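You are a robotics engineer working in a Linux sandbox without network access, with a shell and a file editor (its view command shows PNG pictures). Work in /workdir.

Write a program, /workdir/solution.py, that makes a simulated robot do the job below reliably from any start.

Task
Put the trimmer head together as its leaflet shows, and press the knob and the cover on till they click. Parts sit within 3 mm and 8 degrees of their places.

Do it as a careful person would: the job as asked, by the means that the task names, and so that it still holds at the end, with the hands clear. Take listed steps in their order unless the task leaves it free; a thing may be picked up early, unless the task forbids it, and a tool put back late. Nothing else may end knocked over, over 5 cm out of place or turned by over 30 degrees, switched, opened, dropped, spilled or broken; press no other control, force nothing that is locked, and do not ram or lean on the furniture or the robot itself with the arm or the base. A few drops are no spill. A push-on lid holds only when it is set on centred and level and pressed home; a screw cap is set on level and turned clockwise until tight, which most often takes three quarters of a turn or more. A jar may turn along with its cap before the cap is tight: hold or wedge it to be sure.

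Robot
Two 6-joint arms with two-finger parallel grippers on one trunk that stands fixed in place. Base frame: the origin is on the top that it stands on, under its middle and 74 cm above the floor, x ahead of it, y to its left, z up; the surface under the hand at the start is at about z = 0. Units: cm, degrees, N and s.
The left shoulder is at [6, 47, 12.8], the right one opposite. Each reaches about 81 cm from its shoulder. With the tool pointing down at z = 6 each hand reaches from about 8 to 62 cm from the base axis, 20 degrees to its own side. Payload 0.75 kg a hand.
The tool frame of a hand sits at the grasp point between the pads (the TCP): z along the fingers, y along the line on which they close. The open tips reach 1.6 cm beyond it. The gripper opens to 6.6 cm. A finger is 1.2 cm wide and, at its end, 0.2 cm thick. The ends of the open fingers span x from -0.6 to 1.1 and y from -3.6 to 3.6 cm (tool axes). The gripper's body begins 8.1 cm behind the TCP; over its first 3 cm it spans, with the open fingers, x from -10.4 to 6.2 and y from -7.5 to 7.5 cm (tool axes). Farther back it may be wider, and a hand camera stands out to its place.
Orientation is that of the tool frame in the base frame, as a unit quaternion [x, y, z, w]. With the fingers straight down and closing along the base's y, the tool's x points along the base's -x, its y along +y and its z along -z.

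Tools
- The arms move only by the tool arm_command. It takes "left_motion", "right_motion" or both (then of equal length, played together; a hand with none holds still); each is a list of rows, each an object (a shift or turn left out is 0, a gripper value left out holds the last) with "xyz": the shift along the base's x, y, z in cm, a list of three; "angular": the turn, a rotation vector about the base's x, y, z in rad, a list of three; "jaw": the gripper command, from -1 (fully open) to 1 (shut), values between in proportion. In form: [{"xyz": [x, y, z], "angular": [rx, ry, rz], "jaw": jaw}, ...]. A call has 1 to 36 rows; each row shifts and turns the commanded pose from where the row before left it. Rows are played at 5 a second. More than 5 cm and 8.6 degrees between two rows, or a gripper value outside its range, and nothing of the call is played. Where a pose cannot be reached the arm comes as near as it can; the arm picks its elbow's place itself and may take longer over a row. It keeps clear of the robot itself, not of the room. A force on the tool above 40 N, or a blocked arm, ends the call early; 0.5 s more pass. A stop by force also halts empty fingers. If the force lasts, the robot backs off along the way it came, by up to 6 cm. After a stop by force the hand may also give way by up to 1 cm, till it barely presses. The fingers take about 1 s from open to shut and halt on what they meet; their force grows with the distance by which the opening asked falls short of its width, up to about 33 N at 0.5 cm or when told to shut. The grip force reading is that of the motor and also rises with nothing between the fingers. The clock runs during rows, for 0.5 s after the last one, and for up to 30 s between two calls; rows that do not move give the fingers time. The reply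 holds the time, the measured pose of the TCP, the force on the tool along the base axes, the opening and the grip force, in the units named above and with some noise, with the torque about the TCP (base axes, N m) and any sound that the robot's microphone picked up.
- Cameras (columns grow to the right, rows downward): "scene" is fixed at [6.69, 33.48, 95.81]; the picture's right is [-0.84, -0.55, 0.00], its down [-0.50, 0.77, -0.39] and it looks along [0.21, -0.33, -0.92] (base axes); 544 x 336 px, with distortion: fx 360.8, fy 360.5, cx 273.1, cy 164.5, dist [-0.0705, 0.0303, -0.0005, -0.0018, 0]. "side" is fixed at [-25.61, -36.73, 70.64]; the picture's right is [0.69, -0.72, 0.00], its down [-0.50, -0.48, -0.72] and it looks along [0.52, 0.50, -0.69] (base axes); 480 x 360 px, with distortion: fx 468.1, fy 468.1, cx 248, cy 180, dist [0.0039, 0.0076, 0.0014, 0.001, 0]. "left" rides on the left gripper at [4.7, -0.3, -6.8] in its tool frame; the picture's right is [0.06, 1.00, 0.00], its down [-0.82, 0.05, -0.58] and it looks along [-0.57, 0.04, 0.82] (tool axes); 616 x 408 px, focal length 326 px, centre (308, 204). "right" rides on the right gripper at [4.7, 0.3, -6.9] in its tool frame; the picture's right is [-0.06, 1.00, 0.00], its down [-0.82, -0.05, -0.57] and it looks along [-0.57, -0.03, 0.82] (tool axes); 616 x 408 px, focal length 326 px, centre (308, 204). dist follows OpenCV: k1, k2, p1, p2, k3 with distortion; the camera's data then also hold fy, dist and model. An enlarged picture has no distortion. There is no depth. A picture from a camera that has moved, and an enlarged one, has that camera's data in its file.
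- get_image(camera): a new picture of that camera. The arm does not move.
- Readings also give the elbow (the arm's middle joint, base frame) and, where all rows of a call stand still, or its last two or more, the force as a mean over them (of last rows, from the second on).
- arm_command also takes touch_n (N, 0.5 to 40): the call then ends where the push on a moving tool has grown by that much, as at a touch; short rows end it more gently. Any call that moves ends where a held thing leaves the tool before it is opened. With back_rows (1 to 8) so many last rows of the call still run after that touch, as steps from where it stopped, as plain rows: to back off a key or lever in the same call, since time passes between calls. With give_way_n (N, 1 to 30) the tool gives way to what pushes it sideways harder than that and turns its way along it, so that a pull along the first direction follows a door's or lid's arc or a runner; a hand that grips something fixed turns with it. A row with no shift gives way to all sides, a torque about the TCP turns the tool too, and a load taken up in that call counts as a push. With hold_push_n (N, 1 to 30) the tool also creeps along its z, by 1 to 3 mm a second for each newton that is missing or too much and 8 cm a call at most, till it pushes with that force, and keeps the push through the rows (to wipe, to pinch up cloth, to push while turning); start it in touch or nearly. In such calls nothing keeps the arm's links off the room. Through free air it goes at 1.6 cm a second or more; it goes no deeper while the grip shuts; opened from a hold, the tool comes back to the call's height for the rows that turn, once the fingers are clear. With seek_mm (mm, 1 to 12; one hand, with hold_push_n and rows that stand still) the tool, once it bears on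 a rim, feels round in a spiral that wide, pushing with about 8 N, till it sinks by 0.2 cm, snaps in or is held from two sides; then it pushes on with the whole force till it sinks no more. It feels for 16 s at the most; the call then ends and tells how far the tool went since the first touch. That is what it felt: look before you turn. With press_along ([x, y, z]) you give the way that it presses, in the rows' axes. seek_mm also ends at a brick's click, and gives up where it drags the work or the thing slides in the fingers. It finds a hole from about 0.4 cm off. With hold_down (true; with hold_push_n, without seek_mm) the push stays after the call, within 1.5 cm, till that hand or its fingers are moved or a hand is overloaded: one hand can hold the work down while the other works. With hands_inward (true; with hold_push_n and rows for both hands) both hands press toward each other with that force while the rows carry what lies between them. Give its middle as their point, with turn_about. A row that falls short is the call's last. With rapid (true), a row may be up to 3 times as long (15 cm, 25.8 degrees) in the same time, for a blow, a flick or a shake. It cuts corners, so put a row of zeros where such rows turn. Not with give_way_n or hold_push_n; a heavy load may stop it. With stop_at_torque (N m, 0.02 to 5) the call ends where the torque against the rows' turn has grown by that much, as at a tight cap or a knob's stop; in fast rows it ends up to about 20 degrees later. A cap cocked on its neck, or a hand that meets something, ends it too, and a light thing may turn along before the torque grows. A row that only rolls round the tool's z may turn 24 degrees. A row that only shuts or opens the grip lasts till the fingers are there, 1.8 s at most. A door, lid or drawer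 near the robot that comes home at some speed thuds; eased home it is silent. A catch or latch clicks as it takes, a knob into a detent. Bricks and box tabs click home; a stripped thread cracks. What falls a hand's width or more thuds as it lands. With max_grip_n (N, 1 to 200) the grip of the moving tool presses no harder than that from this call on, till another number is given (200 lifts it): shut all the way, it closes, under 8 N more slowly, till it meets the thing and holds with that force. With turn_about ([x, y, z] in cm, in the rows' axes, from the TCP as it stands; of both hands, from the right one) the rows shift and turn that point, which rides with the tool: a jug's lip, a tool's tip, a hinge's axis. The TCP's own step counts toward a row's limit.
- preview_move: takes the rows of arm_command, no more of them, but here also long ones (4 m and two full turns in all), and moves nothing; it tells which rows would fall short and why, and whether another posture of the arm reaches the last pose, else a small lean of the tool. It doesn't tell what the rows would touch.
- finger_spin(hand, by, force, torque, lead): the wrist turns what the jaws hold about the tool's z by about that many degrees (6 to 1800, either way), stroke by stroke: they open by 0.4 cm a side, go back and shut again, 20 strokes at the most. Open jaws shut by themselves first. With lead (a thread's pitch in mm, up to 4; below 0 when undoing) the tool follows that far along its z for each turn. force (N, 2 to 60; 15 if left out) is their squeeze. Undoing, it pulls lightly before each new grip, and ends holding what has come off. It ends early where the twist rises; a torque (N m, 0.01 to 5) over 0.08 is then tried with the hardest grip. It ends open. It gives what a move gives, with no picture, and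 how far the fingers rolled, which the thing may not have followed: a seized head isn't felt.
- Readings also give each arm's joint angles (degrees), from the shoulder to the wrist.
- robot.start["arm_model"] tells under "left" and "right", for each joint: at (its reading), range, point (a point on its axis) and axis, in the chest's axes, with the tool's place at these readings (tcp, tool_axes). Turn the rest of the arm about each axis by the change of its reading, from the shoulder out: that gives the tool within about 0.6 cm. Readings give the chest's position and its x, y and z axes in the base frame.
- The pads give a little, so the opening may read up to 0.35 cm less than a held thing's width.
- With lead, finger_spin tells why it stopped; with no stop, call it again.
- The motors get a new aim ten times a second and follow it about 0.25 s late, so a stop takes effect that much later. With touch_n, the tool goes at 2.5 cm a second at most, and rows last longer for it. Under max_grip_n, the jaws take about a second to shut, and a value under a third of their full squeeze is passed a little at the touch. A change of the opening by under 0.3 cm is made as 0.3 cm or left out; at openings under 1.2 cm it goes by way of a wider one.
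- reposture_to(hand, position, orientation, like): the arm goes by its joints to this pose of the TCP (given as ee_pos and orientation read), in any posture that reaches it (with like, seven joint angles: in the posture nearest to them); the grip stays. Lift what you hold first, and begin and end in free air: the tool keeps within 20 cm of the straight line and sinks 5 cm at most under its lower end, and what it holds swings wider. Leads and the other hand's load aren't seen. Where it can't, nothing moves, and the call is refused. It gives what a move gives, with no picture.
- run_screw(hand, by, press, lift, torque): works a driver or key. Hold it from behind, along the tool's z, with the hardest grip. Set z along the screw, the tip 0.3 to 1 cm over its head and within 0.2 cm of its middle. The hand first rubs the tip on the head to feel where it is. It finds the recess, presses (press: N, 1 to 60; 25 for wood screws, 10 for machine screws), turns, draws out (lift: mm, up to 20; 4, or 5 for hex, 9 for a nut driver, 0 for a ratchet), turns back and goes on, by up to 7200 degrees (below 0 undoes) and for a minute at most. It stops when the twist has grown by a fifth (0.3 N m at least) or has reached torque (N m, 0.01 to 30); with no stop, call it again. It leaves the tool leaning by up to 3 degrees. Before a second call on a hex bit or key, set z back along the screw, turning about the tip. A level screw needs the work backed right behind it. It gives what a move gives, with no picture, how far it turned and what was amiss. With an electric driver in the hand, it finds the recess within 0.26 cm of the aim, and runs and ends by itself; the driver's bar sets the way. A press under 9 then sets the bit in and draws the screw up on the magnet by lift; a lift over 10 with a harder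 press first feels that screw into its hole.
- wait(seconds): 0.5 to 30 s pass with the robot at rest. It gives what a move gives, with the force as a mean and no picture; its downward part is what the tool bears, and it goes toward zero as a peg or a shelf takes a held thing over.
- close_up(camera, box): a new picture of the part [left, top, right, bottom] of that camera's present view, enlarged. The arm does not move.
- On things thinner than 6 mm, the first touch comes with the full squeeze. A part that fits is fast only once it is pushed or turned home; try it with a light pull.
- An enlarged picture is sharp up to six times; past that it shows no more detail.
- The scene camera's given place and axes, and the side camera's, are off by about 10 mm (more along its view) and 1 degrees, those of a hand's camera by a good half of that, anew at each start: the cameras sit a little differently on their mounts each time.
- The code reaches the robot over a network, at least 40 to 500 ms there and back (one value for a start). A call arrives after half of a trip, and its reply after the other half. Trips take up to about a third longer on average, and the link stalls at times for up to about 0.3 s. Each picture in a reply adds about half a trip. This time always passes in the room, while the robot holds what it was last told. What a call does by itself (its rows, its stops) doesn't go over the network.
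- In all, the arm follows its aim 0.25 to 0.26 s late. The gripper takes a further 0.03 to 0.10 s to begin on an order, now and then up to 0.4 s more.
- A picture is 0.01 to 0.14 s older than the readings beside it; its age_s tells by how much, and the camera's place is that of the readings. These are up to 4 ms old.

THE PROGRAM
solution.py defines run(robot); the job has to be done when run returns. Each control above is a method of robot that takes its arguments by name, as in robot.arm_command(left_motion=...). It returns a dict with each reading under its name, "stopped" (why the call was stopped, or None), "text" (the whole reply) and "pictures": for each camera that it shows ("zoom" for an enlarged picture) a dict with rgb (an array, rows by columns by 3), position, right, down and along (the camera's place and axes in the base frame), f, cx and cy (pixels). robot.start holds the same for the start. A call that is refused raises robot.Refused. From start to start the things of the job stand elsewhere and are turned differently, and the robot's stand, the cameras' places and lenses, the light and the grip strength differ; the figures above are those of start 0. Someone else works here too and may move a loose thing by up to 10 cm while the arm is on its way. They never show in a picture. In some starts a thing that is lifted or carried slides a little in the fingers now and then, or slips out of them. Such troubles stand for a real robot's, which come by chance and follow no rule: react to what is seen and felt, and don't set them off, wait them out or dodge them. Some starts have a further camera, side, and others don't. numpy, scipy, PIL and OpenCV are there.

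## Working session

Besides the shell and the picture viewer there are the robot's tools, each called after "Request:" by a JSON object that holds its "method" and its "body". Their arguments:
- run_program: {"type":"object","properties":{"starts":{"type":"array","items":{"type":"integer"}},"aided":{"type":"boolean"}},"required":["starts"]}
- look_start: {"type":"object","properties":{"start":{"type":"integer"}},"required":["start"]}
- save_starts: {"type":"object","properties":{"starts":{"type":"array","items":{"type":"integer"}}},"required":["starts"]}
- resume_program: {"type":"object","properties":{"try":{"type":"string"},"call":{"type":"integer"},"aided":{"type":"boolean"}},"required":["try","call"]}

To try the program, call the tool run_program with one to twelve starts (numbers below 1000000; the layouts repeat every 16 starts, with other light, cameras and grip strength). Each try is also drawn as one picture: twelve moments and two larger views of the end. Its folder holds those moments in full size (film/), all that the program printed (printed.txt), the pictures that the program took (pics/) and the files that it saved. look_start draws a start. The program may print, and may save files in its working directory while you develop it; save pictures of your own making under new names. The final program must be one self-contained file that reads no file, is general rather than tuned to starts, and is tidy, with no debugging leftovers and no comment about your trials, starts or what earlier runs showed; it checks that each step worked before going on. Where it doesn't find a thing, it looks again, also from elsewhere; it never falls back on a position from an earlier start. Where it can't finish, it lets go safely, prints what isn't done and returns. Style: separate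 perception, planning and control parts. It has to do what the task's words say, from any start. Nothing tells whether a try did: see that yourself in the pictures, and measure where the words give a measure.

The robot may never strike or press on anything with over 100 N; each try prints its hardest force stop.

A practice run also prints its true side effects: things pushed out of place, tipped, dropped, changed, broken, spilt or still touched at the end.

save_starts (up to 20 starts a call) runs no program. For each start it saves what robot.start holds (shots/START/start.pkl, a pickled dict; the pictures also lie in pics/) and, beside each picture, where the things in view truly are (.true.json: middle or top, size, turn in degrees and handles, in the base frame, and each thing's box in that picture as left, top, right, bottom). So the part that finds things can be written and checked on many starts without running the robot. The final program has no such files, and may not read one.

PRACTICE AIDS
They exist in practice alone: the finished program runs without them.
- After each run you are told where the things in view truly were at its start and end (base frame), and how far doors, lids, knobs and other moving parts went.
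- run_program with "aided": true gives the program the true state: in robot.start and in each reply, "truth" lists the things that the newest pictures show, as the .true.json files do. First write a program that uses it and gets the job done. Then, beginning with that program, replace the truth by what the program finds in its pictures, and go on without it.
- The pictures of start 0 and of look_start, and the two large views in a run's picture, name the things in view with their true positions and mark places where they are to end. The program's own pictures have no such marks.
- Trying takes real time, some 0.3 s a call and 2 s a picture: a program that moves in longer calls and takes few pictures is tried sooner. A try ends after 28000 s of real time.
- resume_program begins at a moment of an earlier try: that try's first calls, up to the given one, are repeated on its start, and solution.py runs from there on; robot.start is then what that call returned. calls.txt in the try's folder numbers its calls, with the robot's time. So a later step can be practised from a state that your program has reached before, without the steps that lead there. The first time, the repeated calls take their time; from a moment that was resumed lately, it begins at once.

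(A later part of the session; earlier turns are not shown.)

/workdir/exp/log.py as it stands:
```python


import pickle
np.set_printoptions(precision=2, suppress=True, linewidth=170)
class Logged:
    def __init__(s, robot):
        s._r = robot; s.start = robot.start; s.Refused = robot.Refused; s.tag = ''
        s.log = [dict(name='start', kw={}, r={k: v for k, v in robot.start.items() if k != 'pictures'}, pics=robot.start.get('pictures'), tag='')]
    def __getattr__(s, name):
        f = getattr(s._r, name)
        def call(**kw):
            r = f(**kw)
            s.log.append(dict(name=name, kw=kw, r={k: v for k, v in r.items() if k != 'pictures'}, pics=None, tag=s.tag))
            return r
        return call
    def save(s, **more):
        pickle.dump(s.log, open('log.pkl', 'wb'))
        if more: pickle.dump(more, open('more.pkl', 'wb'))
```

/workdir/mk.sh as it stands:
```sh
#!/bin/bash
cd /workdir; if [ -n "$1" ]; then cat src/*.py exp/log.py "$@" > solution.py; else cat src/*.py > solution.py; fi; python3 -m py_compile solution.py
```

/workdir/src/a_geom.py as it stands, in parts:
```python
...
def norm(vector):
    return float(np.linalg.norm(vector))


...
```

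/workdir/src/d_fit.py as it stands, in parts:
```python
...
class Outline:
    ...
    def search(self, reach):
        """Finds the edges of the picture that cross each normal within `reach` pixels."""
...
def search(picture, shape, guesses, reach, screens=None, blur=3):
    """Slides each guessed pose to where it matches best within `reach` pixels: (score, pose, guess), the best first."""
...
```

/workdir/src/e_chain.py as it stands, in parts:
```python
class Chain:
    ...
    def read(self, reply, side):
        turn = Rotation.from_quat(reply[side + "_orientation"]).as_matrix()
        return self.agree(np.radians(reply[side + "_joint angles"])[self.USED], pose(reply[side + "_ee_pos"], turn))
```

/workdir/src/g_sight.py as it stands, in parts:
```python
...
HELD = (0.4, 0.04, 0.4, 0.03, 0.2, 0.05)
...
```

Request:
{"method": "run_program", "body": {"starts": [48,50,51,52,54,56,58,60], "aided": true}}

```text
start 48: the program ran to its end; ended at 1504 s after 714 calls; force stops 0; side effects: none; picture: runs/032_start48/film.png
truly, at the start (base frame, cm): trimmer head housing middle [32.8, -1.7, 1.9], turned -78.0 degrees; line eyelet middle [39.1, 20.3, 0.9], turned 9.0 degrees; line eyelet middle [16.6, 15.1, 0.9], turned -136.0 degrees; drive hub middle [23.3, 3.3, 1.1], turned 161.0 degrees; bump spring middle [29.5, 9.1, 1.3], turned 8.0 degrees; wound spool middle [21.3, 29.7, 2.2], turned -94.0 degrees; bump knob middle [43.9, -10.6, 1.4], turned -23.0 degrees; spool cover middle [15.0, -13.4, 1.3], turned -38.0 degrees; trimmer head leaflet middle [61.4, -5.8, 13.3], turned -98.0 degrees
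truly, at the end (base frame, cm): trimmer head housing middle [26.9, -6.9, 1.9], turned -81.0 degrees; line eyelet middle [26.2, -2.1, 2.9], turned 99.0 degrees; line eyelet middle [27.8, -11.6, 2.9], turned 99.0 degrees; wound spool middle [27.0, -6.9, 3.1], turned -100.0 degrees; bump knob middle [27.0, -6.9, 5.1], turned 1.0 degrees; spool cover middle [15.0, -13.4, 1.3], turned -38.0 degrees
Taking a step up again: the eyelet slipped out of the fingers
Taking a step up again: the eyelet slipped out of the fingers
Taking a step up again: the hub slipped out of the fingers
Taking a step up again: the housing is not where it was
Taking a step up again: the spring slipped out of the fingers
Taking a step up again: the spool slipped out of the fingers
Taking a step up again: the knob slipped out of the fingers
Taking a step up again: there is no way to take the housing
Giving up: the housing is nowhere to be seen
Not fitted: knob, cover
calls 715 clock 1504.2 cpu 141 MB 325 zeros [-0.5  0.1 -0.7  0.5  2.5  1.3] [ 0.7  0.   0.  -0.2 -0.8 -1.5]

start 50: the program ran to its end; ended at 5352 s after 2200 calls; force stops 0; side effects: none; picture: runs/032_start50/film.png
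truly, at the start (base frame, cm): trimmer head housing middle [27.5, 14.1, 1.9], turned 107.0 degrees; line eyelet middle [37.1, 15.0, 0.9], turned 150.0 degrees; line eyelet middle [17.0, 12.4, 0.9], turned 18.0 degrees; drive hub middle [9.1, 10.2, 1.1], turned 144.0 degrees; bump spring middle [39.3, 19.0, 1.3], turned 98.0 degrees; wound spool middle [24.4, 32.1, 2.2], turned -166.0 degrees; bump knob middle [11.5, -4.1, 1.4], turned 6.0 degrees; spool cover middle [36.9, -4.5, 1.3], turned 116.0 degrees; trimmer head leaflet middle [59.4, 15.7, 13.3], turned -96.0 degrees
truly, at the end (base frame, cm): trimmer head housing middle [28.5, 16.2, 1.9], turned -30.0 degrees; line eyelet middle [24.3, 18.7, 2.9], turned -31.0 degrees; line eyelet middle [28.2, 19.7, 1.3], turned -91.0 degrees; drive hub middle [9.1, 10.2, 1.1], turned 144.0 degrees; bump spring middle [39.3, 19.0, 1.3], turned 98.0 degrees; wound spool middle [24.4, 32.1, 2.2], turned -166.0 degrees; bump knob middle [11.5, -4.1, 1.4], turned 6.0 degrees; spool cover middle [36.9, -4.5, 1.3], turned 116.0 degrees
let
Taking a step up again: there is no way to take the eyelet
Taking a step up again: there is no way to take the eyelet
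Taking a step up again: there is no way to take the eyelet
Taking a step up again: there is no way to take the eyelet
Taking a step up again: there is no way to take the eyelet
Taking a step up again: there is no way to take the eyelet
Taking a step up again: there is no way to take the eyelet
Taking a step up again: there is no way to take the eyelet
Taking a step up again: there is no way to take the eyelet
Taking a step up again: there is no way to take the eyelet
Taking a step up again: there is no way to take the eyelet
Taking a step up again: there is no way to take the eyelet
Taking a step up again: there is no way to take the eyelet
Taking a step up again: there is no way to take the eyelet
Taking a step up again: there is no way to take the eyelet
le "solution.py", line 1637, in seek
    for sight in self.sweep(parts, distances):
                 ~~~~~~~~~~^^^^^^^^^^^^^^^^^^
  File "solution.py", line 1514, in sweep
    sight = self.look_at(point, distances, arms, slant=15 * DEG)
  File "solution.py", line 1480, in look_at
    self.move(arm, tool, WIDEST)
    ~~~~~~~~~^^^^^^^^^^^^^^^^^^^
  File "solution.py", line 1470, in move
    arm.travel(corners, pace, opening)
    ~~~~~~~~~~^^^^^^^^^^^^^^^^^^^^^^^^
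  File "solution.py", line 1397, in travel
    self.follow([angles for a, b in legs for angles in self.between(a, b, pace, easing=True)], opening, free)
    ~~~~~~~~~~~^^^^^^^^^^^^^^^^^^^^^^^^^^^^^^^^^^^^^^^^^^^^^^^^^^^^^^^^^^^^^^^^^^^^^^^^^^^^^^^^^^^^^^^^^^^^^^
  File "solution.py", line 1942, in _fo
    before, bias = a.angles, 0; _follow(a, path, opening, free)
                                ~~~~~~~^^^^^^^^^^^^^^^^^^^^^^^^
  File "solution.py", line 1390, in follow
    self.play(aims + [aims[-1] + self.FLICK, aims[-1]], opening)
    ~~~~~~~~~^^^^^^^^^^^^^^^^^^^^^^^^^^^^^^^^^^^^^^^^^^^^^^^^^^^
  File "solution.py", line 1992, in _slip_play
    return _plain_play(a, aims, opening, **o)
  File "solution.py", line 1922, in g
    r = f(self, *a, **k); show(self, r, *a, **k); return r
                          ~~~~^^^^^^^^^^^^^^^^^^
  File "solution.py", line 1935, in _play
    if len(LOG.log) > LIMIT: raise RuntimeError('call limit')
                             ^^^^^^^^^^^^^^^^^^^^^^^^^^^^^^^^
RuntimeError: call limit

calls 2201 clock 5351.5 cpu 1171 MB 372 zeros [ 0.1  0.   0.3 -1.  -0.7 -0.7] [-0.1  0.1 -0.   0.9 -1.2  1.8]

start 51: the program ran to its end; ended at 3970 s after 2203 calls; force stops 0; side effects: none; picture: runs/032_start51/film.png
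truly, at the start (base frame, cm): trimmer head housing middle [40.8, -4.6, 1.9], turned 178.0 degrees; line eyelet middle [22.6, -9.1, 0.9], turned 179.0 degrees; line eyelet middle [35.5, 4.9, 0.9], turned -107.0 degrees; drive hub middle [42.9, 27.3, 1.1], turned 147.0 degrees; bump spring middle [49.2, 6.8, 1.3], turned 96.0 degrees; wound spool middle [27.1, 17.8, 2.2], turned 86.0 degrees; bump knob middle [41.6, -42.2, 1.4], turned 139.0 degrees; spool cover middle [37.7, -19.3, 1.3], turned -138.0 degrees; trimmer head leaflet middle [62.8, -5.2, 13.3], turned -93.0 degrees
truly, at the end (base frame, cm): trimmer head housing middle [40.8, -4.6, 1.9], turned 178.0 degrees; line eyelet middle [30.8, -12.4, 0.5], turned 64.0 degrees; line eyelet middle [35.5, 4.9, 0.9], turned -107.0 degrees; drive hub middle [42.9, 27.3, 1.1], turned 147.0 degrees; bump spring middle [49.2, 6.8, 1.3], turned 96.0 degrees; wound spool middle [27.1, 17.8, 2.2], turned 86.0 degrees; bump knob middle [41.6, -42.2, 1.4], turned 139.0 degrees; spool cover middle [37.7, -19.3, 1.3], turned -138.0 degrees
elet
Taking a step up again: there is no way to take the eyelet
Taking a step up again: there is no way to take the eyelet
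Taking a step up again: there is no way to take the eyelet
Taking a step up again: there is no way to take the eyelet
Taking a step up again: there is no way to take the eyelet
Taking a step up again: there is no way to take the eyelet
Taking a step up again: there is no way to take the eyelet
Taking a step up again: there is no way to take the eyelet
Taking a step up again: there is no way to take the eyelet
Taking a step up again: there is no way to take the eyelet
Taking a step up again: there is no way to take the eyelet
Taking a step up again: there is no way to take the eyelet
Taking a step up again: there is no way to take the eyelet
Taking a step up again: there is no way to take the eyelet
Taking a step up again: there is no way to take the eyelet
^^^^^^^^^^^^
  File "solution.py", line 1514, in sweep
    sight = self.look_at(point, distances, arms, slant=15 * DEG)
  File "solution.py", line 1480, in look_at
    self.move(arm, tool, WIDEST)
    ~~~~~~~~~^^^^^^^^^^^^^^^^^^^
  File "solution.py", line 1467, in move
    self.park(other)
    ~~~~~~~~~^^^^^^^
  File "solution.py", line 1462, in park
    arm.travel(self.planner.way(arm, goal, arm.hull()))
    ~~~~~~~~~~^^^^^^^^^^^^^^^^^^^^^^^^^^^^^^^^^^^^^^^^^
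  File "solution.py", line 1397, in travel
    self.follow([angles for a, b in legs for angles in self.between(a, b, pace, easing=True)], opening, free)
    ~~~~~~~~~~~^^^^^^^^^^^^^^^^^^^^^^^^^^^^^^^^^^^^^^^^^^^^^^^^^^^^^^^^^^^^^^^^^^^^^^^^^^^^^^^^^^^^^^^^^^^^^^
  File "solution.py", line 1942, in _fo
    before, bias = a.angles, 0; _follow(a, path, opening, free)
                                ~~~~~~~^^^^^^^^^^^^^^^^^^^^^^^^
  File "solution.py", line 1390, in follow
    self.play(aims + [aims[-1] + self.FLICK, aims[-1]], opening)
    ~~~~~~~~~^^^^^^^^^^^^^^^^^^^^^^^^^^^^^^^^^^^^^^^^^^^^^^^^^^^
  File "solution.py", line 1992, in _slip_play
    return _plain_play(a, aims, opening, **o)
  File "solution.py", line 1922, in g
    r = f(self, *a, **k); show(self, r, *a, **k); return r
                          ~~~~^^^^^^^^^^^^^^^^^^
  File "solution.py", line 1935, in _play
    if len(LOG.log) > LIMIT: raise RuntimeError('call limit')
                             ^^^^^^^^^^^^^^^^^^^^^^^^^^^^^^^^
RuntimeError: call limit

calls 2204 clock 3959.1 cpu 979 MB 276 zeros [-0.5  0.1  0.5  0.6 -0.3  2.3] [-0.3 -0.1  0.2  1.6 -1.1  1.5]

start 52: the program ran to its end; ended at 4229 s after 2117 calls; force stops 0; side effects: none; picture: runs/032_start52/film.png
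truly, at the start (base frame, cm): trimmer head housing middle [28.9, -2.7, 1.9], turned 167.0 degrees; line eyelet middle [38.9, 3.0, 0.9], turned 13.0 degrees; line eyelet middle [16.6, 0.7, 0.9], turned 161.0 degrees; drive hub middle [38.4, -2.6, 1.1], turned 50.0 degrees; bump spring middle [31.7, 19.2, 1.3], turned 47.0 degrees; wound spool middle [21.9, 33.1, 2.2], turned -98.0 degrees; bump knob middle [18.4, -18.6, 1.4], turned -133.0 degrees; spool cover middle [53.3, -20.0, 1.3], turned 67.0 degrees; trimmer head leaflet middle [65.7, 12.3, 13.3], turned -79.0 degrees
truly, at the end (base frame, cm): trimmer head housing middle [28.7, -2.6, 1.9], turned 166.0 degrees; line eyelet middle [33.4, -3.8, 2.9], turned -14.0 degrees; line eyelet middle [24.0, -1.5, 2.9], turned 166.0 degrees; drive hub middle [36.3, -7.2, 1.1], turned -97.0 degrees; bump spring middle [31.7, 19.2, 1.3], turned 47.0 degrees; wound spool middle [21.9, 33.1, 2.2], turned -98.0 degrees; bump knob middle [18.4, -18.6, 1.4], turned -133.0 degrees; spool cover middle [53.3, -20.0, 1.3], turned 67.0 degrees
Taking a step up again: the eyelet is not where it was
Taking a step up again: the eyelet slipped out of the fingers
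Taking a step up again: the eyelet slipped out of the fingers
Taking a step up again: the hub slipped out of the fingers
Taking a step up again: there is no way to take the hub
Taking a step up again: there is no way to take the hub
Taking a step up again: there is no way to take the hub
Taking a step up again: there is no way to take the hub
Taking a step up again: there is no way to take the hub
Taking a step up again: there is no way to take the hub
Taking a step up again: there is no way to take the hub
Taking a step up again: there is no way to take the hub
Taking a step up again: there is no way to take the hub
Taking a step up again: there is no way to take the hub
Taking a step up again: there is no way to take the hub
Taking a step up again: there is no way to take the hub
Taking a step up again: there is no way to take the hub
Taking a step up again: there is no way to take the hub
Taking a step up again: there is no way to take the hub
Taking a step up again: there is no way to take the hub
Taking a step up again: there is no way to take the hub
Taking a step up again: there is no way to take the hub
Taking a step up again: there is no way to take the hub
Taking a step up again: there is no way to take the hub
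Not fitted: hub, spring, spool, knob, cover
calls 2118 clock 4188.8 cpu 895 MB 300 zeros [ 0.1 -0.2  0.2 -0.2 -0.6 -2.1] [-1.2 -0.3  0.5  4.4 -1.2 -2. ]

start 54: the program ran to its end; ended at 936 s after 524 calls; force stops 0; side effects: none; picture: runs/032_start54/film.png
truly, at the start (base frame, cm): trimmer head housing middle [32.0, 12.8, 1.9], turned 171.0 degrees; line eyelet middle [23.3, -0.7, 0.9], turned 109.0 degrees; line eyelet middle [15.4, 10.4, 0.9], turned -45.0 degrees; drive hub middle [10.6, -1.7, 1.1], turned 42.0 degrees; bump spring middle [10.0, 6.4, 1.3], turned 0.0 degrees; wound spool middle [23.3, 27.8, 2.2], turned 116.0 degrees; bump knob middle [30.0, 1.2, 1.4], turned -69.0 degrees; spool cover middle [27.0, -24.5, 1.6], turned -111.0 degrees; trimmer head leaflet middle [54.8, -5.5, 13.3], turned -94.0 degrees
truly, at the end (base frame, cm): trimmer head housing middle [31.8, 12.7, 1.9], turned 172.0 degrees; line eyelet middle [26.9, 13.3, 2.9], turned 172.0 degrees; line eyelet middle [36.5, 12.0, 2.9], turned 173.0 degrees; drive hub middle [31.7, 12.7, 1.5], turned -8.0 degrees; bump spring middle [28.7, 11.5, 1.4], turned -71.0 degrees; wound spool middle [23.3, 27.8, 2.2], turned 116.0 degrees; bump knob middle [30.2, -5.3, 1.4], turned -68.0 degrees; spool cover middle [27.0, -24.5, 1.6], turned -111.0 degrees
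Taking a step up again: the eyelet slipped out of the fingers
Taking a step up again: the eyelet slipped out of the fingers
Taking a step up again: the hub slipped out of the fingers
Taking a step up again: the spring slipped out of the fingers
Giving up: the spring is nowhere to be seen
Not fitted: spring, spool, knob, cover
calls 525 clock 927.8 cpu 221 MB 348 zeros [ 0.8 -0.  -0.4 -0.8 -1.1 -3.7] [-0.9 -0.2 -0.5  1.8  2.  -0.5]

start 56: the program ran to its end; ended at 1292 s after 625 calls; force stops 0; side effects: none; picture: runs/032_start56/film.png
truly, at the start (base frame, cm): trimmer head housing middle [32.0, 1.1, 1.9], turned 97.0 degrees; line eyelet middle [33.3, 29.2, 0.9], turned -65.0 degrees; line eyelet middle [24.3, 12.2, 0.9], turned -119.0 degrees; drive hub middle [21.5, -1.9, 1.1], turned -45.0 degrees; bump spring middle [21.5, 4.9, 1.3], turned -169.0 degrees; wound spool middle [42.1, 17.5, 2.2], turned 107.0 degrees; bump knob middle [27.1, -15.0, 1.4], turned -81.0 degrees; spool cover middle [39.9, -14.0, 1.3], turned 111.0 degrees; trimmer head leaflet middle [61.6, -4.5, 13.3], turned -85.0 degrees
truly, at the end (base frame, cm): trimmer head housing middle [31.8, 1.2, 1.9], turned 97.0 degrees; line eyelet middle [32.5, -3.6, 2.9], turned -83.0 degrees; line eyelet middle [31.2, 6.3, 4.2], turned -92.0 degrees; drive hub middle [21.5, -1.9, 1.1], turned -45.0 degrees; bump spring middle [21.5, 4.9, 1.3], turned -169.0 degrees; wound spool middle [42.1, 17.5, 2.2], turned 107.0 degrees; bump knob middle [27.1, -15.0, 1.4], turned -81.0 degrees; spool cover middle [39.9, -14.0, 1.3], turned 111.0 degrees
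Taking a step up again: the eyelet slipped out of the fingers
Taking a step up again: the eyelet slipped out of the fingers
Taking a step up again: the eyelet is not where it was
Taking a step up again: the eyelet is not where it was
Giving up: the eyelet is nowhere to be seen
Not fitted: eyelet, hub, spring, spool, knob, cover
calls 626 clock 1277.8 cpu 372 MB 310 zeros [-2.1 -0.2 -0.1  5.8  0.8  0.2] [ 0.2  0.2  0.1 -0.3 -1.   3.6]

start 58: the program ran to its end; ended at 2796 s after 1574 calls; force stops 0; side effects: none; picture: runs/032_start58/film.png
truly, at the start (base frame, cm): trimmer head housing middle [28.8, 11.1, 1.9], turned -78.0 degrees; line eyelet middle [19.6, 10.0, 0.9], turned 81.0 degrees; line eyelet middle [39.2, 27.7, 0.9], turned 120.0 degrees; drive hub middle [28.5, 20.6, 1.1], turned -24.0 degrees; bump spring middle [15.5, 0.9, 1.3], turned 40.0 degrees; wound spool middle [19.9, 36.8, 2.2], turned 112.0 degrees; bump knob middle [39.1, -9.1, 1.4], turned 68.0 degrees; spool cover middle [25.1, -24.4, 1.5], turned -37.0 degrees; trimmer head leaflet middle [58.7, 10.3, 13.3], turned -96.0 degrees
truly, at the end (base frame, cm): trimmer head housing middle [28.8, 11.1, 1.9], turned -78.0 degrees; line eyelet middle [20.3, 17.6, 0.5], turned -121.0 degrees; line eyelet middle [26.1, 11.2, 1.4], turned 105.0 degrees; drive hub middle [28.5, 20.6, 1.1], turned -24.0 degrees; bump spring middle [15.5, 0.9, 1.3], turned 40.0 degrees; wound spool middle [19.9, 36.8, 2.2], turned 112.0 degrees; bump knob middle [39.1, -9.1, 1.4], turned 68.0 degrees; spool cover middle [25.1, -24.4, 1.5], turned -37.0 degrees
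Taking a step up again: the eyelet slipped out of the fingers
Taking a step up again: the eyelet is not where it was
Taking a step up again: the eyelet slipped out of the fingers
Taking a step up again: there is no way to take the eyelet
Taking a step up again: there is no way to take the eyelet
Taking a step up again: there is no way to take the eyelet
Taking a step up again: there is no way to take the eyelet
Taking a step up again: there is no way to take the eyelet
Taking a step up again: there is no way to take the eyelet
Taking a step up again: there is no way to take the eyelet
Taking a step up again: there is no way to take the eyelet
Taking a step up again: there is no way to take the eyelet
Taking a step up again: there is no way to take the eyelet
Taking a step up again: there is no way to take the eyelet
Taking a step up again: there is no way to take the eyelet
Taking a step up again: there is no way to take the eyelet
Taking a step up again: there is no way to take the eyelet
Taking a step up again: there is no way to take the eyelet
Taking a step up again: there is no way to take the eyelet
Taking a step up again: there is no way to take the eyelet
Taking a step up again: there is no way to take the eyelet
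Taking a step up again: there is no way to take the eyelet
Taking a step up again: there is no way to take the eyelet
Taking a step up again: there is no way to take the eyelet
Not fitted: eyelet, eyelet, hub, spring, spool, knob, cover
calls 1575 clock 2795.8 cpu 617 MB 261 zeros [ 0.5 -0.4 -0.1 -1.3  0.8  0.8] [ 0.  -0.1  0.1  0.1  0.3  2.4]

start 60: the program ran to its end; ended at 3737 s after 2205 calls; force stops 0; side effects: none; picture: runs/032_start60/film.png
truly, at the start (base frame, cm): trimmer head housing middle [34.1, 4.0, 1.9], turned -91.0 degrees; line eyelet middle [28.0, -10.7, 0.9], turned 64.0 degrees; line eyelet middle [18.0, 14.3, 0.9], turned -79.0 degrees; drive hub middle [14.3, 19.4, 1.1], turned 172.0 degrees; bump spring middle [32.1, -6.5, 1.3], turned -105.0 degrees; wound spool middle [24.2, 29.4, 2.2], turned 172.0 degrees; bump knob middle [11.5, -12.2, 1.4], turned 117.0 degrees; spool cover middle [50.2, -23.8, 1.3], turned -173.0 degrees; trimmer head leaflet middle [61.3, 8.5, 13.3], turned -72.0 degrees
truly, at the end (base frame, cm): trimmer head housing middle [35.8, 21.2, 1.9], turned -90.0 degrees; line eyelet middle [35.8, 16.4, 2.9], turned 90.0 degrees; line eyelet middle [35.8, 26.1, 2.9], turned -90.0 degrees; drive hub middle [33.4, 20.2, 1.7], turned 98.0 degrees; bump spring middle [32.1, -6.5, 1.3], turned -105.0 degrees; wound spool middle [24.2, 29.4, 2.2], turned 172.0 degrees; bump knob middle [11.5, -12.2, 1.4], turned 117.0 degrees; spool cover middle [50.2, -23.8, 1.3], turned -173.0 degrees
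b
Taking a step up again: there is no way to take the hub
Taking a step up again: there is no way to take the hub
Taking a step up again: there is no way to take the hub
Taking a step up again: there is no way to take the hub
Taking a step up again: there is no way to take the hub
Taking a step up again: there is no way to take the hub
Taking a step up again: the hub is not where it was
Taking a step up again: there is no way to take the hub
Taking a step up again: there is no way to take the hub
Taking a step up again: there is no way to take the hub
Taking a step up again: there is no way to take the hub
Taking a step up again: there is no way to take the hub
Taking a step up again: the hub is not where it was
Taking a step up again: there is no way to take the hub
Taking a step up again: there is no way to take the hub
Taking a step up again: there is no way to take the hub
^^^^^^^^^^^^
  File "solution.py", line 1514, in sweep
    sight = self.look_at(point, distances, arms, slant=15 * DEG)
  File "solution.py", line 1480, in look_at
    self.move(arm, tool, WIDEST)
    ~~~~~~~~~^^^^^^^^^^^^^^^^^^^
  File "solution.py", line 1467, in move
    self.park(other)
    ~~~~~~~~~^^^^^^^
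  File "solution.py", line 1462, in park
    arm.travel(self.planner.way(arm, goal, arm.hull()))
    ~~~~~~~~~~^^^^^^^^^^^^^^^^^^^^^^^^^^^^^^^^^^^^^^^^^
  File "solution.py", line 1397, in travel
    self.follow([angles for a, b in legs for angles in self.between(a, b, pace, easing=True)], opening, free)
    ~~~~~~~~~~~^^^^^^^^^^^^^^^^^^^^^^^^^^^^^^^^^^^^^^^^^^^^^^^^^^^^^^^^^^^^^^^^^^^^^^^^^^^^^^^^^^^^^^^^^^^^^^
  File "solution.py", line 1942, in _fo
    before, bias = a.angles, 0; _follow(a, path, opening, free)
                                ~~~~~~~^^^^^^^^^^^^^^^^^^^^^^^^
  File "solution.py", line 1390, in follow
    self.play(aims + [aims[-1] + self.FLICK, aims[-1]], opening)
    ~~~~~~~~~^^^^^^^^^^^^^^^^^^^^^^^^^^^^^^^^^^^^^^^^^^^^^^^^^^^
  File "solution.py", line 1992, in _slip_play
    return _plain_play(a, aims, opening, **o)
  File "solution.py", line 1922, in g
    r = f(self, *a, **k); show(self, r, *a, **k); return r
                          ~~~~^^^^^^^^^^^^^^^^^^
  File "solution.py", line 1935, in _play
    if len(LOG.log) > LIMIT: raise RuntimeError('call limit')
                             ^^^^^^^^^^^^^^^^^^^^^^^^^^^^^^^^
RuntimeError: call limit

calls 2206 clock 3730.1 cpu 830 MB 358 zeros [-0.6 -0.1  0.1  3.3 -1.5 -2.4] [ 0.1  0.   0.2 -1.7 -0.1  0.4]
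```

```bash
cd /workdir; for d in runs/032_*; do echo == $d; grep -E "INJECT|LANDED|SETBACK|TAKE|\] PUT|\] FIT" $d/notes.txt | cut -c1-230 | awk '/no way/{n++; if(n>2) next} {print}' | head -42; done
```

```text
== runs/032_start48
[85] TAKE left eyelet   cpu 19
[99] PUT left  cpu 20
[99] INJECT eyelet 5 16 [16.27 14.97  1.51]
[102] LANDED [{'centre': [39.1, 20.3, 0.9], 'size': [1.0, 2.0, 1.8], 'yaw': 9.0, 'tilt': 0}, {'centre': [17.6, 13.3, 0.9], 'size': [1.0, 2.0, 1.8], 'yaw': -144.0, 'tilt': 0}]
[102] SETBACK the eyelet slipped out of the fingers
[139] TAKE right eyelet   cpu 45
[155] FIT right  cpu 46
[180] TAKE left eyelet   cpu 50
[194] INJECT eyelet 4 5 [38.62 20.38 -0.  ]
[197] LANDED [{'centre': [39.0, 20.3, 0.9], 'size': [1.0, 2.0, 1.8], 'yaw': 9.0, 'tilt': 0}, {'centre': [28.5, -12.6, 2.9], 'size': [1.0, 2.0, 1.8], 'yaw': 102.0, 'tilt': 0}]
[197] SETBACK the eyelet slipped out of the fingers
[217] TAKE left eyelet   cpu 60
[231] FIT left  cpu 61
[258] TAKE right hub   cpu 66
[273] FIT right  cpu 67
[273] INJECT hub 1 14 [22.95  3.62  1.57]
[276] LANDED [{'centre': [23.5, 3.8, 1.1], 'size': [2.6, 2.6, 2.2], 'yaw': 160.0, 'tilt': 0}]
[276] SETBACK the hub slipped out of the fingers
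[294] TAKE left hub   cpu 75
[310] FIT left  cpu 76
[342] SETBACK the housing is not where it was
[344] PUT left  cpu 79
[357] TAKE left hub   cpu 83
[372] FIT left  cpu 84
[414] TAKE left spring   cpu 89
[427] FIT left  cpu 90
[427] INJECT spring 14 15 [29.04  9.16  1.45]
[430] LANDED [{'centre': [24.4, -8.7, 1.7], 'size': [2.0, 2.0, 2.6], 'yaw': -117.0, 'tilt': 180}]
[430] SETBACK the spring slipped out of the fingers
[446] TAKE right spring   cpu 100
[459] FIT right  cpu 101
[486] TAKE left spool   cpu 106
[501] FIT left  cpu 107
[501] INJECT spool 12 19 [20.88 29.77  1.51]
[504] LANDED [{'centre': [31.7, 6.9, 2.2], 'size': [8.3, 8.3, 4.3], 'yaw': -111.0, 'tilt': 0}]
[504] SETBACK the spool slipped out of the fingers
[520] TAKE right spool   cpu 111
[533] FIT right  cpu 112
[566] TAKE right knob   cpu 119
[579] FIT right  cpu 120
[584] INJECT knob 3 7 [26.81 -6.72  7.94]
[587] LANDED [{'centre': [27.0, -6.9, 5.1], 'size': [5.2, 5.2, 2.8], 'yaw': 1.0, 'tilt': 0}]
== runs/032_start50
[68] TAKE left eyelet   cpu 14
[83] FIT left  cpu 15
[83] INJECT eyelet 16 18 [17.11 12.56  1.41]
[86] LANDED [{'centre': [37.1, 15.0, 0.9], 'size': [1.0, 2.0, 1.8], 'yaw': 150.0, 'tilt': 0}, {'centre': [24.5, 10.2, 4.7], 'size': [1.0, 2.0, 1.8], 'yaw': 78.0, 'tilt': 0}]
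[86] SETBACK the eyelet slipped out of the fingers
[262] TAKE left eyelet   cpu 107
[276] FIT left  cpu 108
[280] INJECT eyelet 4 6 [29.18  9.6   6.27]
[283] LANDED [{'centre': [28.9, 9.5, 2.9], 'size': [1.0, 2.0, 1.8], 'yaw': 108.0, 'tilt': 0}, {'centre': [24.5, 10.2, 4.7], 'size': [1.0, 2.0, 1.8], 'yaw': 78.0, 'tilt': 0}]
[283] SETBACK the eyelet slipped out of the fingers
[302] TAKE left housing   cpu 117
[313] PUT left  cpu 118
[323] TAKE left eyelet   cpu 122
[326] SETBACK the eyelet is not where it was
[417] TAKE left housing   cpu 159
[428] SETBACK the housing is not where it was
[437] TAKE left housing   cpu 163
[448] PUT left  cpu 165
[457] TAKE left eyelet   cpu 168
[460] SETBACK the eyelet is not where it was
[551] TAKE left housing   cpu 227
[562] PUT left  cpu 230
[573] TAKE left eyelet   cpu 237
[576] SETBACK the eyelet is not where it was
[673] TAKE left housing   cpu 319
[684] PUT left  cpu 321
[693] TAKE left eyelet   cpu 324
[696] SETBACK the eyelet is not where it was
[785] SETBACK there is no way to take the eyelet
[877] SETBACK there is no way to take the eyelet
== runs/032_start51
[120] TAKE right eyelet   cpu 28
[126] SETBACK the eyelet is not where it was
[133] TAKE right eyelet   cpu 30
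[148] FIT right  cpu 31
[152] INJECT eyelet 1 3 [36.15 -4.07  6.31]
[155] LANDED [{'centre': [30.8, -12.4, 0.5], 'size': [1.0, 2.0, 1.8], 'yaw': 64.0, 'tilt': 90}, {'centre': [35.5, 4.9, 0.9], 'size': [1.0, 2.0, 1.8], 'yaw': -107.0, 'tilt': 0}]
[155] SETBACK the eyelet slipped out of the fingers
[192] SETBACK there is no way to take the eyelet
[297] SETBACK there is no way to take the eyelet
== runs/032_start52
[88] TAKE left eyelet   cpu 24
[95] SETBACK the eyelet is not where it was
[105] TAKE right eyelet   cpu 28
[119] PUT right  cpu 30
[119] INJECT eyelet 19 20 [14.12 -7.43  1.47]
[122] LANDED [{'centre': [38.9, 3.0, 0.9], 'size': [1.0, 2.0, 1.8], 'yaw': 13.0, 'tilt': 0}, {'centre': [35.9, -10.7, 0.9], 'size': [1.0, 2.0, 1.8], 'yaw': -150.0, 'tilt': 0}]
[122] SETBACK the eyelet slipped out of the fingers
[142] TAKE right eyelet   cpu 40
[155] FIT right  cpu 41
[180] TAKE left eyelet   cpu 45
[194] FIT left  cpu 46
[194] INJECT eyelet 3 9 [39.27  3.03  1.72]
[197] LANDED [{'centre': [39.0, 3.1, 0.9], 'size': [1.0, 2.0, 1.8], 'yaw': 12.0, 'tilt': 0}, {'centre': [24.1, -1.5, 2.9], 'size': [1.0, 2.0, 1.8], 'yaw': 166.0, 'tilt': 0}]
[197] SETBACK the eyelet slipped out of the fingers
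[217] TAKE right eyelet   cpu 56
[230] FIT right  cpu 57
[254] TAKE right hub   cpu 62
[269] FIT right  cpu 63
[269] INJECT hub 5 14 [38.42 -2.31  1.62]
[272] LANDED [{'centre': [36.3, -7.2, 1.1], 'size': [2.6, 2.6, 2.2], 'yaw': -97.0, 'tilt': 180}]
[272] SETBACK the hub slipped out of the fingers
[293] SETBACK there is no way to take the hub
[391] SETBACK there is no way to take the hub
== runs/032_start54
[75] TAKE left eyelet   cpu 17
[90] FIT left  cpu 18
[90] INJECT eyelet 0 16 [15.52 10.48  1.55]
[93] LANDED [{'centre': [23.3, -0.7, 0.9], 'size': [1.0, 2.0, 1.8], 'yaw': 109.0, 'tilt': 0}, {'centre': [15.5, 10.5, 0.9], 'size': [1.0, 2.0, 1.8], 'yaw': -45.0, 'tilt': 0}]
[93] SETBACK the eyelet slipped out of the fingers
[129] TAKE left eyelet   cpu 39
[143] FIT left  cpu 40
[175] TAKE left eyelet   cpu 43
[188] FIT left  cpu 44
[188] INJECT eyelet 9 13 [23.28 -0.76  1.61]
[191] LANDED [{'centre': [25.5, 5.1, 0.9], 'size': [1.0, 2.0, 1.8], 'yaw': 134.0, 'tilt': 0}, {'centre': [36.6, 12.0, 2.9], 'size': [1.0, 2.0, 1.8], 'yaw': 171.0, 'tilt': 0}]
[191] SETBACK the eyelet slipped out of the fingers
[210] TAKE left eyelet   cpu 54
[224] FIT left  cpu 55
[252] TAKE left hub   cpu 61
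[265] PUT left  cpu 63
[265] INJECT hub 6 21 [10.57 -1.48  1.51]
[268] LANDED [{'centre': [13.7, -0.5, 1.1], 'size': [2.6, 2.6, 2.2], 'yaw': 19.0, 'tilt': 0}]
[268] SETBACK the hub slipped out of the fingers
[293] TAKE left hub   cpu 72
[307] FIT left  cpu 73
[343] TAKE left spring   cpu 78
[356] FIT left  cpu 78
[356] INJECT spring 19 21 [10.06  6.61  1.58]
[359] LANDED [{'centre': [28.7, 11.5, 1.4], 'size': [2.0, 2.0, 2.6], 'yaw': -71.0, 'tilt': 90}]
[359] SETBACK the spring slipped out of the fingers
== runs/032_start56
[81] TAKE left eyelet   cpu 21
[95] FIT left  cpu 22
[95] INJECT eyelet 7 22 [33.15 29.16  1.38]
[98] LANDED [{'centre': [35.4, 22.0, 0.9], 'size': [1.0, 2.0, 1.8], 'yaw': -70.0, 'tilt': 0}, {'centre': [24.3, 12.2, 0.9], 'size': [1.0, 2.0, 1.8], 'yaw': -119.0, 'tilt': 0}]
[98] SETBACK the eyelet slipped out of the fingers
[118] TAKE left eyelet   cpu 30
[132] FIT left  cpu 31
[166] TAKE left eyelet   cpu 35
[180] FIT left  cpu 36
[184] INJECT eyelet 1 3 [31.23  5.91  6.22]
[187] LANDED [{'centre': [32.5, -3.6, 2.9], 'size': [1.0, 2.0, 1.8], 'yaw': -83.0, 'tilt': 0}, {'centre': [31.2, 6.3, 4.2], 'size': [1.0, 2.0, 1.8], 'yaw': -92.0, 'tilt': 53}]
[187] SETBACK the eyelet slipped out of the fingers
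[211] TAKE right eyelet   cpu 53
[214] SETBACK the eyelet is not where it was
[362] TAKE right eyelet   cpu 129
[365] SETBACK the eyelet is not where it was
== runs/032_start58
[68] TAKE left eyelet   cpu 15
[83] FIT left  cpu 16
[83] INJECT eyelet 15 17 [38.79 27.91  1.42]
[86] LANDED [{'centre': [19.6, 10.0, 0.9], 'size': [1.0, 2.0, 1.8], 'yaw': 81.0, 'tilt': 0}, {'centre': [26.1, 11.2, 1.4], 'size': [1.0, 2.0, 1.8], 'yaw': 105.0, 'tilt': 90}]
[86] SETBACK the eyelet slipped out of the fingers
[102] TAKE left eyelet   cpu 23
[111] SETBACK the eyelet is not where it was
[125] TAKE left eyelet   cpu 27
[138] FIT left  cpu 28
[138] INJECT eyelet 17 32 [23.72 18.89  1.48]
[142] LANDED [{'centre': [20.3, 17.6, 0.5], 'size': [1.0, 2.0, 1.8], 'yaw': -121.0, 'tilt': 90}, {'centre': [26.1, 11.2, 1.4], 'size': [1.0, 2.0, 1.8], 'yaw': 105.0, 'tilt': 90}]
[142] SETBACK the eyelet slipped out of the fingers
[172] SETBACK there is no way to take the eyelet
[243] SETBACK there is no way to take the eyelet
== runs/032_start60
[126] TAKE left eyelet   cpu 32
[142] FIT left  cpu 33
[146] INJECT eyelet 2 3 [34.19 -1.21  6.16]
[149] LANDED [{'centre': [28.0, -10.7, 0.9], 'size': [1.0, 2.0, 1.8], 'yaw': 64.0, 'tilt': 0}, {'centre': [34.0, -0.9, 2.9], 'size': [1.0, 2.0, 1.8], 'yaw': -92.0, 'tilt': 0}]
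[149] SETBACK the eyelet slipped out of the fingers
[168] TAKE left housing   cpu 44
[178] PUT left  cpu 46
[187] TAKE left eyelet   cpu 48
[190] SETBACK the eyelet is not where it was
[277] TAKE left eyelet   cpu 75
[290] FIT left  cpu 76
[317] TAKE right eyelet   cpu 80
[330] PUT right  cpu 82
[330] INJECT eyelet 4 16 [ 28.2  -11.06   1.41]
[333] LANDED [{'centre': [28.1, -10.6, 0.9], 'size': [1.0, 2.0, 1.8], 'yaw': 64.0, 'tilt': 0}, {'centre': [35.8, 26.0, 2.9], 'size': [1.0, 2.0, 1.8], 'yaw': -90.0, 'tilt': 0}]
[333] SETBACK the eyelet slipped out of the fingers
[355] TAKE right eyelet   cpu 91
[368] PUT right  cpu 92
[379] TAKE left eyelet   cpu 94
[393] FIT left  cpu 95
[417] TAKE left hub   cpu 99
[430] FIT left  cpu 100
[430] INJECT hub 16 21 [14.84 19.31  1.41]
[433] LANDED [{'centre': [33.4, 20.2, 1.7], 'size': [2.6, 2.6, 2.2], 'yaw': 98.0, 'tilt': 90}]
[433] SETBACK the hub slipped out of the fingers
[451] SETBACK there is no way to take the hub
[542] SETBACK there is no way to take the hub
[1291] TAKE left hub   cpu 452
[1295] SETBACK the hub is not where it was
[1880] TAKE left hub   cpu 724
[1884] SETBACK the hub is not where it was
```

```bash
cd /workdir && cat > tmp/slides.py <<'EOF'
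import glob,re,sys,numpy as np
for d in sorted(glob.glob('runs/02[4-9]_*')+glob.glob('runs/03*')):
    try: L=open(d+'/notes.txt').read().split('\n')
    except: continue
    out=[]; n=0
    for i,l in enumerate(L):
        if 'TAKE' in l: n=0
        m=re.search(r'\[(\d+)\].*find#\d+ . (\w+) HELD (\S+) n\d+ at \[(.*?)\].* d \[(.*?)\] \[(.*?)\]',l)
        if m and 'HELD' not in L[i-1]:
            dd=np.array(m.group(5).split(),float); r=np.array(m.group(6).split(),float); n+=1
            if n<=2 and (abs(dd[2])>0.25 or np.linalg.norm(r[:2])>4 or float(m.group(3))<0.55): out.append(f'{m.group(1)}:{m.group(2)}#{n} {m.group(3)} {dd} {r}')
        if 'slipped' in l and 'LANDED' not in L[i-1]: out.append(l[:50])
    if out: print(d[5:],*out,sep='\n    ')
EOF
python3 tmp/slides.py; grep -n "slipped" -B14 runs/030_start17/notes.txt | cut -c1-170; grep -n "not seen" -B12 runs/030_start27/notes.txt | cut -c1-170
```

```text
025_start0
    180:eyelet#2 0.81 [-0.09 -0.01 -0.02] [-0.9  4.9  0.1]
025_start7
    203:eyelet#1 0.79 [ 0.02 -0.05 -0.26] [-1.5  0.4  0.6]
026_start0
    180:eyelet#1 0.82 [-0.08 -0.08 -0.01] [-0.1  5.1  0.5]
    185:eyelet#2 0.84 [-0.08 -0.01 -0.03] [-1.   4.9  0.2]
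026_start4
    169:eyelet#2 0.84 [-0.03 -0.15  0.04] [-9.  2. -0.]
    356:knob#1 0.84 [ 0.    0.05 -0.34] [ 0.1 -0.8  0. ]
027_start1
    440:spool#1 0.82 [ 0.01 -0.12 -0.4 ] [-0.1  0.  -0. ]
    491:knob#1 0.75 [-0.08 -0.19 -0.99] [-1.7  0.8 -0.1]
027_start10
    254:spring#1 0.70 [ 0.2  -0.22 -0.76] [2.6 1.8 1.2]
    259:spring#2 0.70 [-0.    0.    0.34] [-0.6 -0.7 -0.6]
027_start11
    [363] SETBACK the spool slipped out of the fingers
    393:spool#1 0.82 [ 0.03  0.02 -0.46] [-0.2 -0.   0. ]
    448:knob#1 0.75 [ 0.01  0.07 -0.48] [ 1.6  1.1 -0. ]
027_start12
    454:knob#2 0.86 [ 0.02 -0.   -0.17] [-0.9 -4.4 -0.1]
027_start14
    246:spring#1 0.73 [ 0.19 -0.16 -0.42] [5.2 2.6 3. ]
027_start3
    831:eyelet#1 0.80 [-0.03  0.09 -0.26] [ 1.5 -0.6  0.2]
027_start9
    203:eyelet#1 0.69 [ 0.02 -0.07 -0.3 ] [ 0.8  0.2 -0.2]
    231:eyelet#1 0.70 [ 0.04 -0.11 -0.28] [ 0.7  0.  -0.2]
    259:eyelet#1 0.70 [ 0.04 -0.12 -0.31] [ 0.5 -0.  -0.3]
    340:eyelet#1 0.69 [ 0.02 -0.12 -0.31] [ 0.7  0.2 -0.1]
    542:spring#2 0.71 [0.28 0.37 0.23] [ 9.  -7.3  3.6]
029_start12
    119:eyelet#1 0.78 [-0.01 -0.01 -0.27] [0.1 0.1 0.2]
029_start15
    410:knob#1 0.81 [0.15 0.16 0.21] [ 4.4 -3.3 -0. ]
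029_start3
    134:eyelet#1 0.82 [ 0.01  0.   -0.33] [ 1.  -0.1  0.4]
    341:knob#1 0.82 [-0.03  0.   -0.53] [-0.2 -0.2  0. ]
029_start5
    [330] SETBACK the spool slipped out of the fingers
030_start17
    138:eyelet#1 0.79 [ 0.03 -0.1  -0.06] [-3.4 -3.   0.1]
    [390] SETBACK the cover slipped out of the fingers
030_start23
    207:hub#2 0.78 [ 0.03 -0.14 -0.01] [-4.2 -0.8  0. ]
030_start27
    253:spool#1 0.40 [ 0.21 -0.35 -0.07] [-9.4 -4.5  0. ]
    257:spool#2 0.53 [-0.11  0.04 -1.16] [0.1 2.  0.1]
    373:cover#1 0.80 [ 0.    0.02 -0.29] [ 0.1 -0.   3.7]
030_start29
    481:cover#1 0.80 [-0.08  0.02 -0.37] [0.3 0.2 4.3]
031_start32
    330:spool#1 0.81 [-0.03  0.02 -0.55] [ 0.2 -0.   0. ]
    421:cover#2 0.79 [ 0.   -0.01 -0.26] [-0.2  0.   2.4]
031_start34
    303:knob#1 0.82 [-0.   -0.29  0.2 ] [-9.3  0.1  0.1]
    309:knob#2 0.74 [-0.05  0.32  0.09] [9.5 1.3 0.3]
031_start35
    147:eyelet#1 0.75 [ 0.02 -0.   -0.34] [ 2.8 -0.3 -0.4]
    315:knob#1 0.82 [ 0.08  0.11 -0.42] [ 1.9 -1.4 -0. ]
031_start39
    113:eyelet#2 0.78 [0.01 0.02 0.11] [-2.9  3.  -0. ]
031_start41
    120:eyelet#1 0.83 [ 0.02 -0.   -0.29] [-2.2 -1.5  0.6]
032_start48
    462:spring#1 0.70 [ 0.05  0.05 -0.59] [ 1.9 -0.1 -1.1]
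032_start54
    146:eyelet#1 0.83 [-0.02  0.04 -0.27] [-1.2 -0.2  0.3]
412-[378]   find#146 r housing TRAC 0.81 n1045 at [42.45 -3.33  0.  ] yaw -146.1 d [0.   0.01 0.  ] [  -0.6    0.2 -179.9]
413-[379]   find#147 r knob SEAT 0.78 n401 at [42.57 -3.37  3.47] yaw 153.9 d [ 0.13 -0.04 -0.09] [0.  0.1 0. ]
414-[379] TAKE right cover   cpu 109
415-[380]     r 11r tip [ 42.69 -19.63  10.52] w6.59 [7.0, 6.5, 0.1]  
416-[382]   find#148 r cover TRAC 0.84 n396 at [ 43.87 -19.73   0.05] yaw -31.5 d [-0.01  0.14  0.05] [ 0.   0.1 -0.5]
417-[383]     r 7r tip [ 43.84 -19.83   3.58] w6.59 [-3.0, -1.4, 1.5]  
418-[384]   find#149 r cover TRAC 0.79 n474 at [ 43.89 -19.74   0.08] yaw -31.2 d [ 0.02 -0.01  0.08] [0.  0.2 0.4]
419-[385]     r 6r tip [ 43.98 -19.71   1.71] w6.59 [1.3, 1.7, 4.2]  
420-[386]   find#150 r cover TRAC 0.79 n537 at [ 43.91 -19.75   0.08] yaw -31.1 d [ 0.02 -0.01  0.08] [0.  0.2 0.1]
421-[387]     r 6r tip [ 43.96 -19.73   1.66] w5.32 [0.6, 1.0, 4.8]  
422-[388]   find#151 r cover TRAC 0.79 n522 at [ 43.91 -19.73   0.08] yaw -31.0 d [0.   0.01 0.08] [-0.   0.2  0.1]
423-[389]     r 5r tip [ 43.91 -19.72   3.06] w5.32 [1.7, 2.2, -4.8]  part [ 43.87 -19.73   1.4 ] t0.2 y-31.0 
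424-[389] FIT right  cpu 110
425-[389] PEER right  cpu 110
426:[390] SETBACK the cover slipped out of the fingers
276-[244]     l 7r tip [42.71 43.54  5.31] w5.4 [1.6, -0.6, 3.0]  
277-[246]   find#117 l spool TRAC 0.79 n390 at [42.81 43.48  0.04] yaw 0.0 d [ 0.02 -0.01  0.04] [0.  0.1 0. ]
278-[247]     l 7r tip [42.9  43.5   2.93] w5.4 [1.3, 0.3, 3.6]  
279-[248]   find#118 l spool TRAC 0.81 n348 at [42.81 43.47  0.04] yaw 0.0 d [ 0.   -0.01  0.04] [0.  0.1 0. ]
280-[249]     l 6r tip [42.84 43.5   2.84] w3.33 [-0.7, 1.1, 4.4]  
281-[250]   find#119 l spool TRAC 0.82 n344 at [42.83 43.48  0.04] yaw 0.0 d [0.02 0.01 0.04] [0.  0.1 0. ]
282-[251]     l 5r tip [42.76 43.48  4.19] w3.29 [0.9, -0.4, -5.7]  part [42.75 43.46  1.35] t0.1 y-0.1 
283-[251] FIT left  cpu 64
284-[251] PEER left  cpu 64
285-[252]     l 19r tip [30.34 13.68  9.63] w3.29 [-4.1, 4.9, -1.4]  part [30.32 13.69  6.8 ] t0.3 y-48.8 
286-[253]   find#120 l spool HELD 0.40 n332 at [30.45 13.27  6.73] yaw -48.8 d [ 0.21 -0.35 -0.07] [-9.4 -4.5  0. ]
287-[253]   find#121 l spool HELD 0.34 n327 at [30.37 13.44  6.6 ] yaw -48.8 d [ 0.12 -0.19 -0.19] [-4.6 -2.6  0. ]
288:[253] SETBACK the spool is not seen in the fingers
```

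```bash
cd /workdir && ./mk.sh exp/dbg.py
```

```text
(no output)
```

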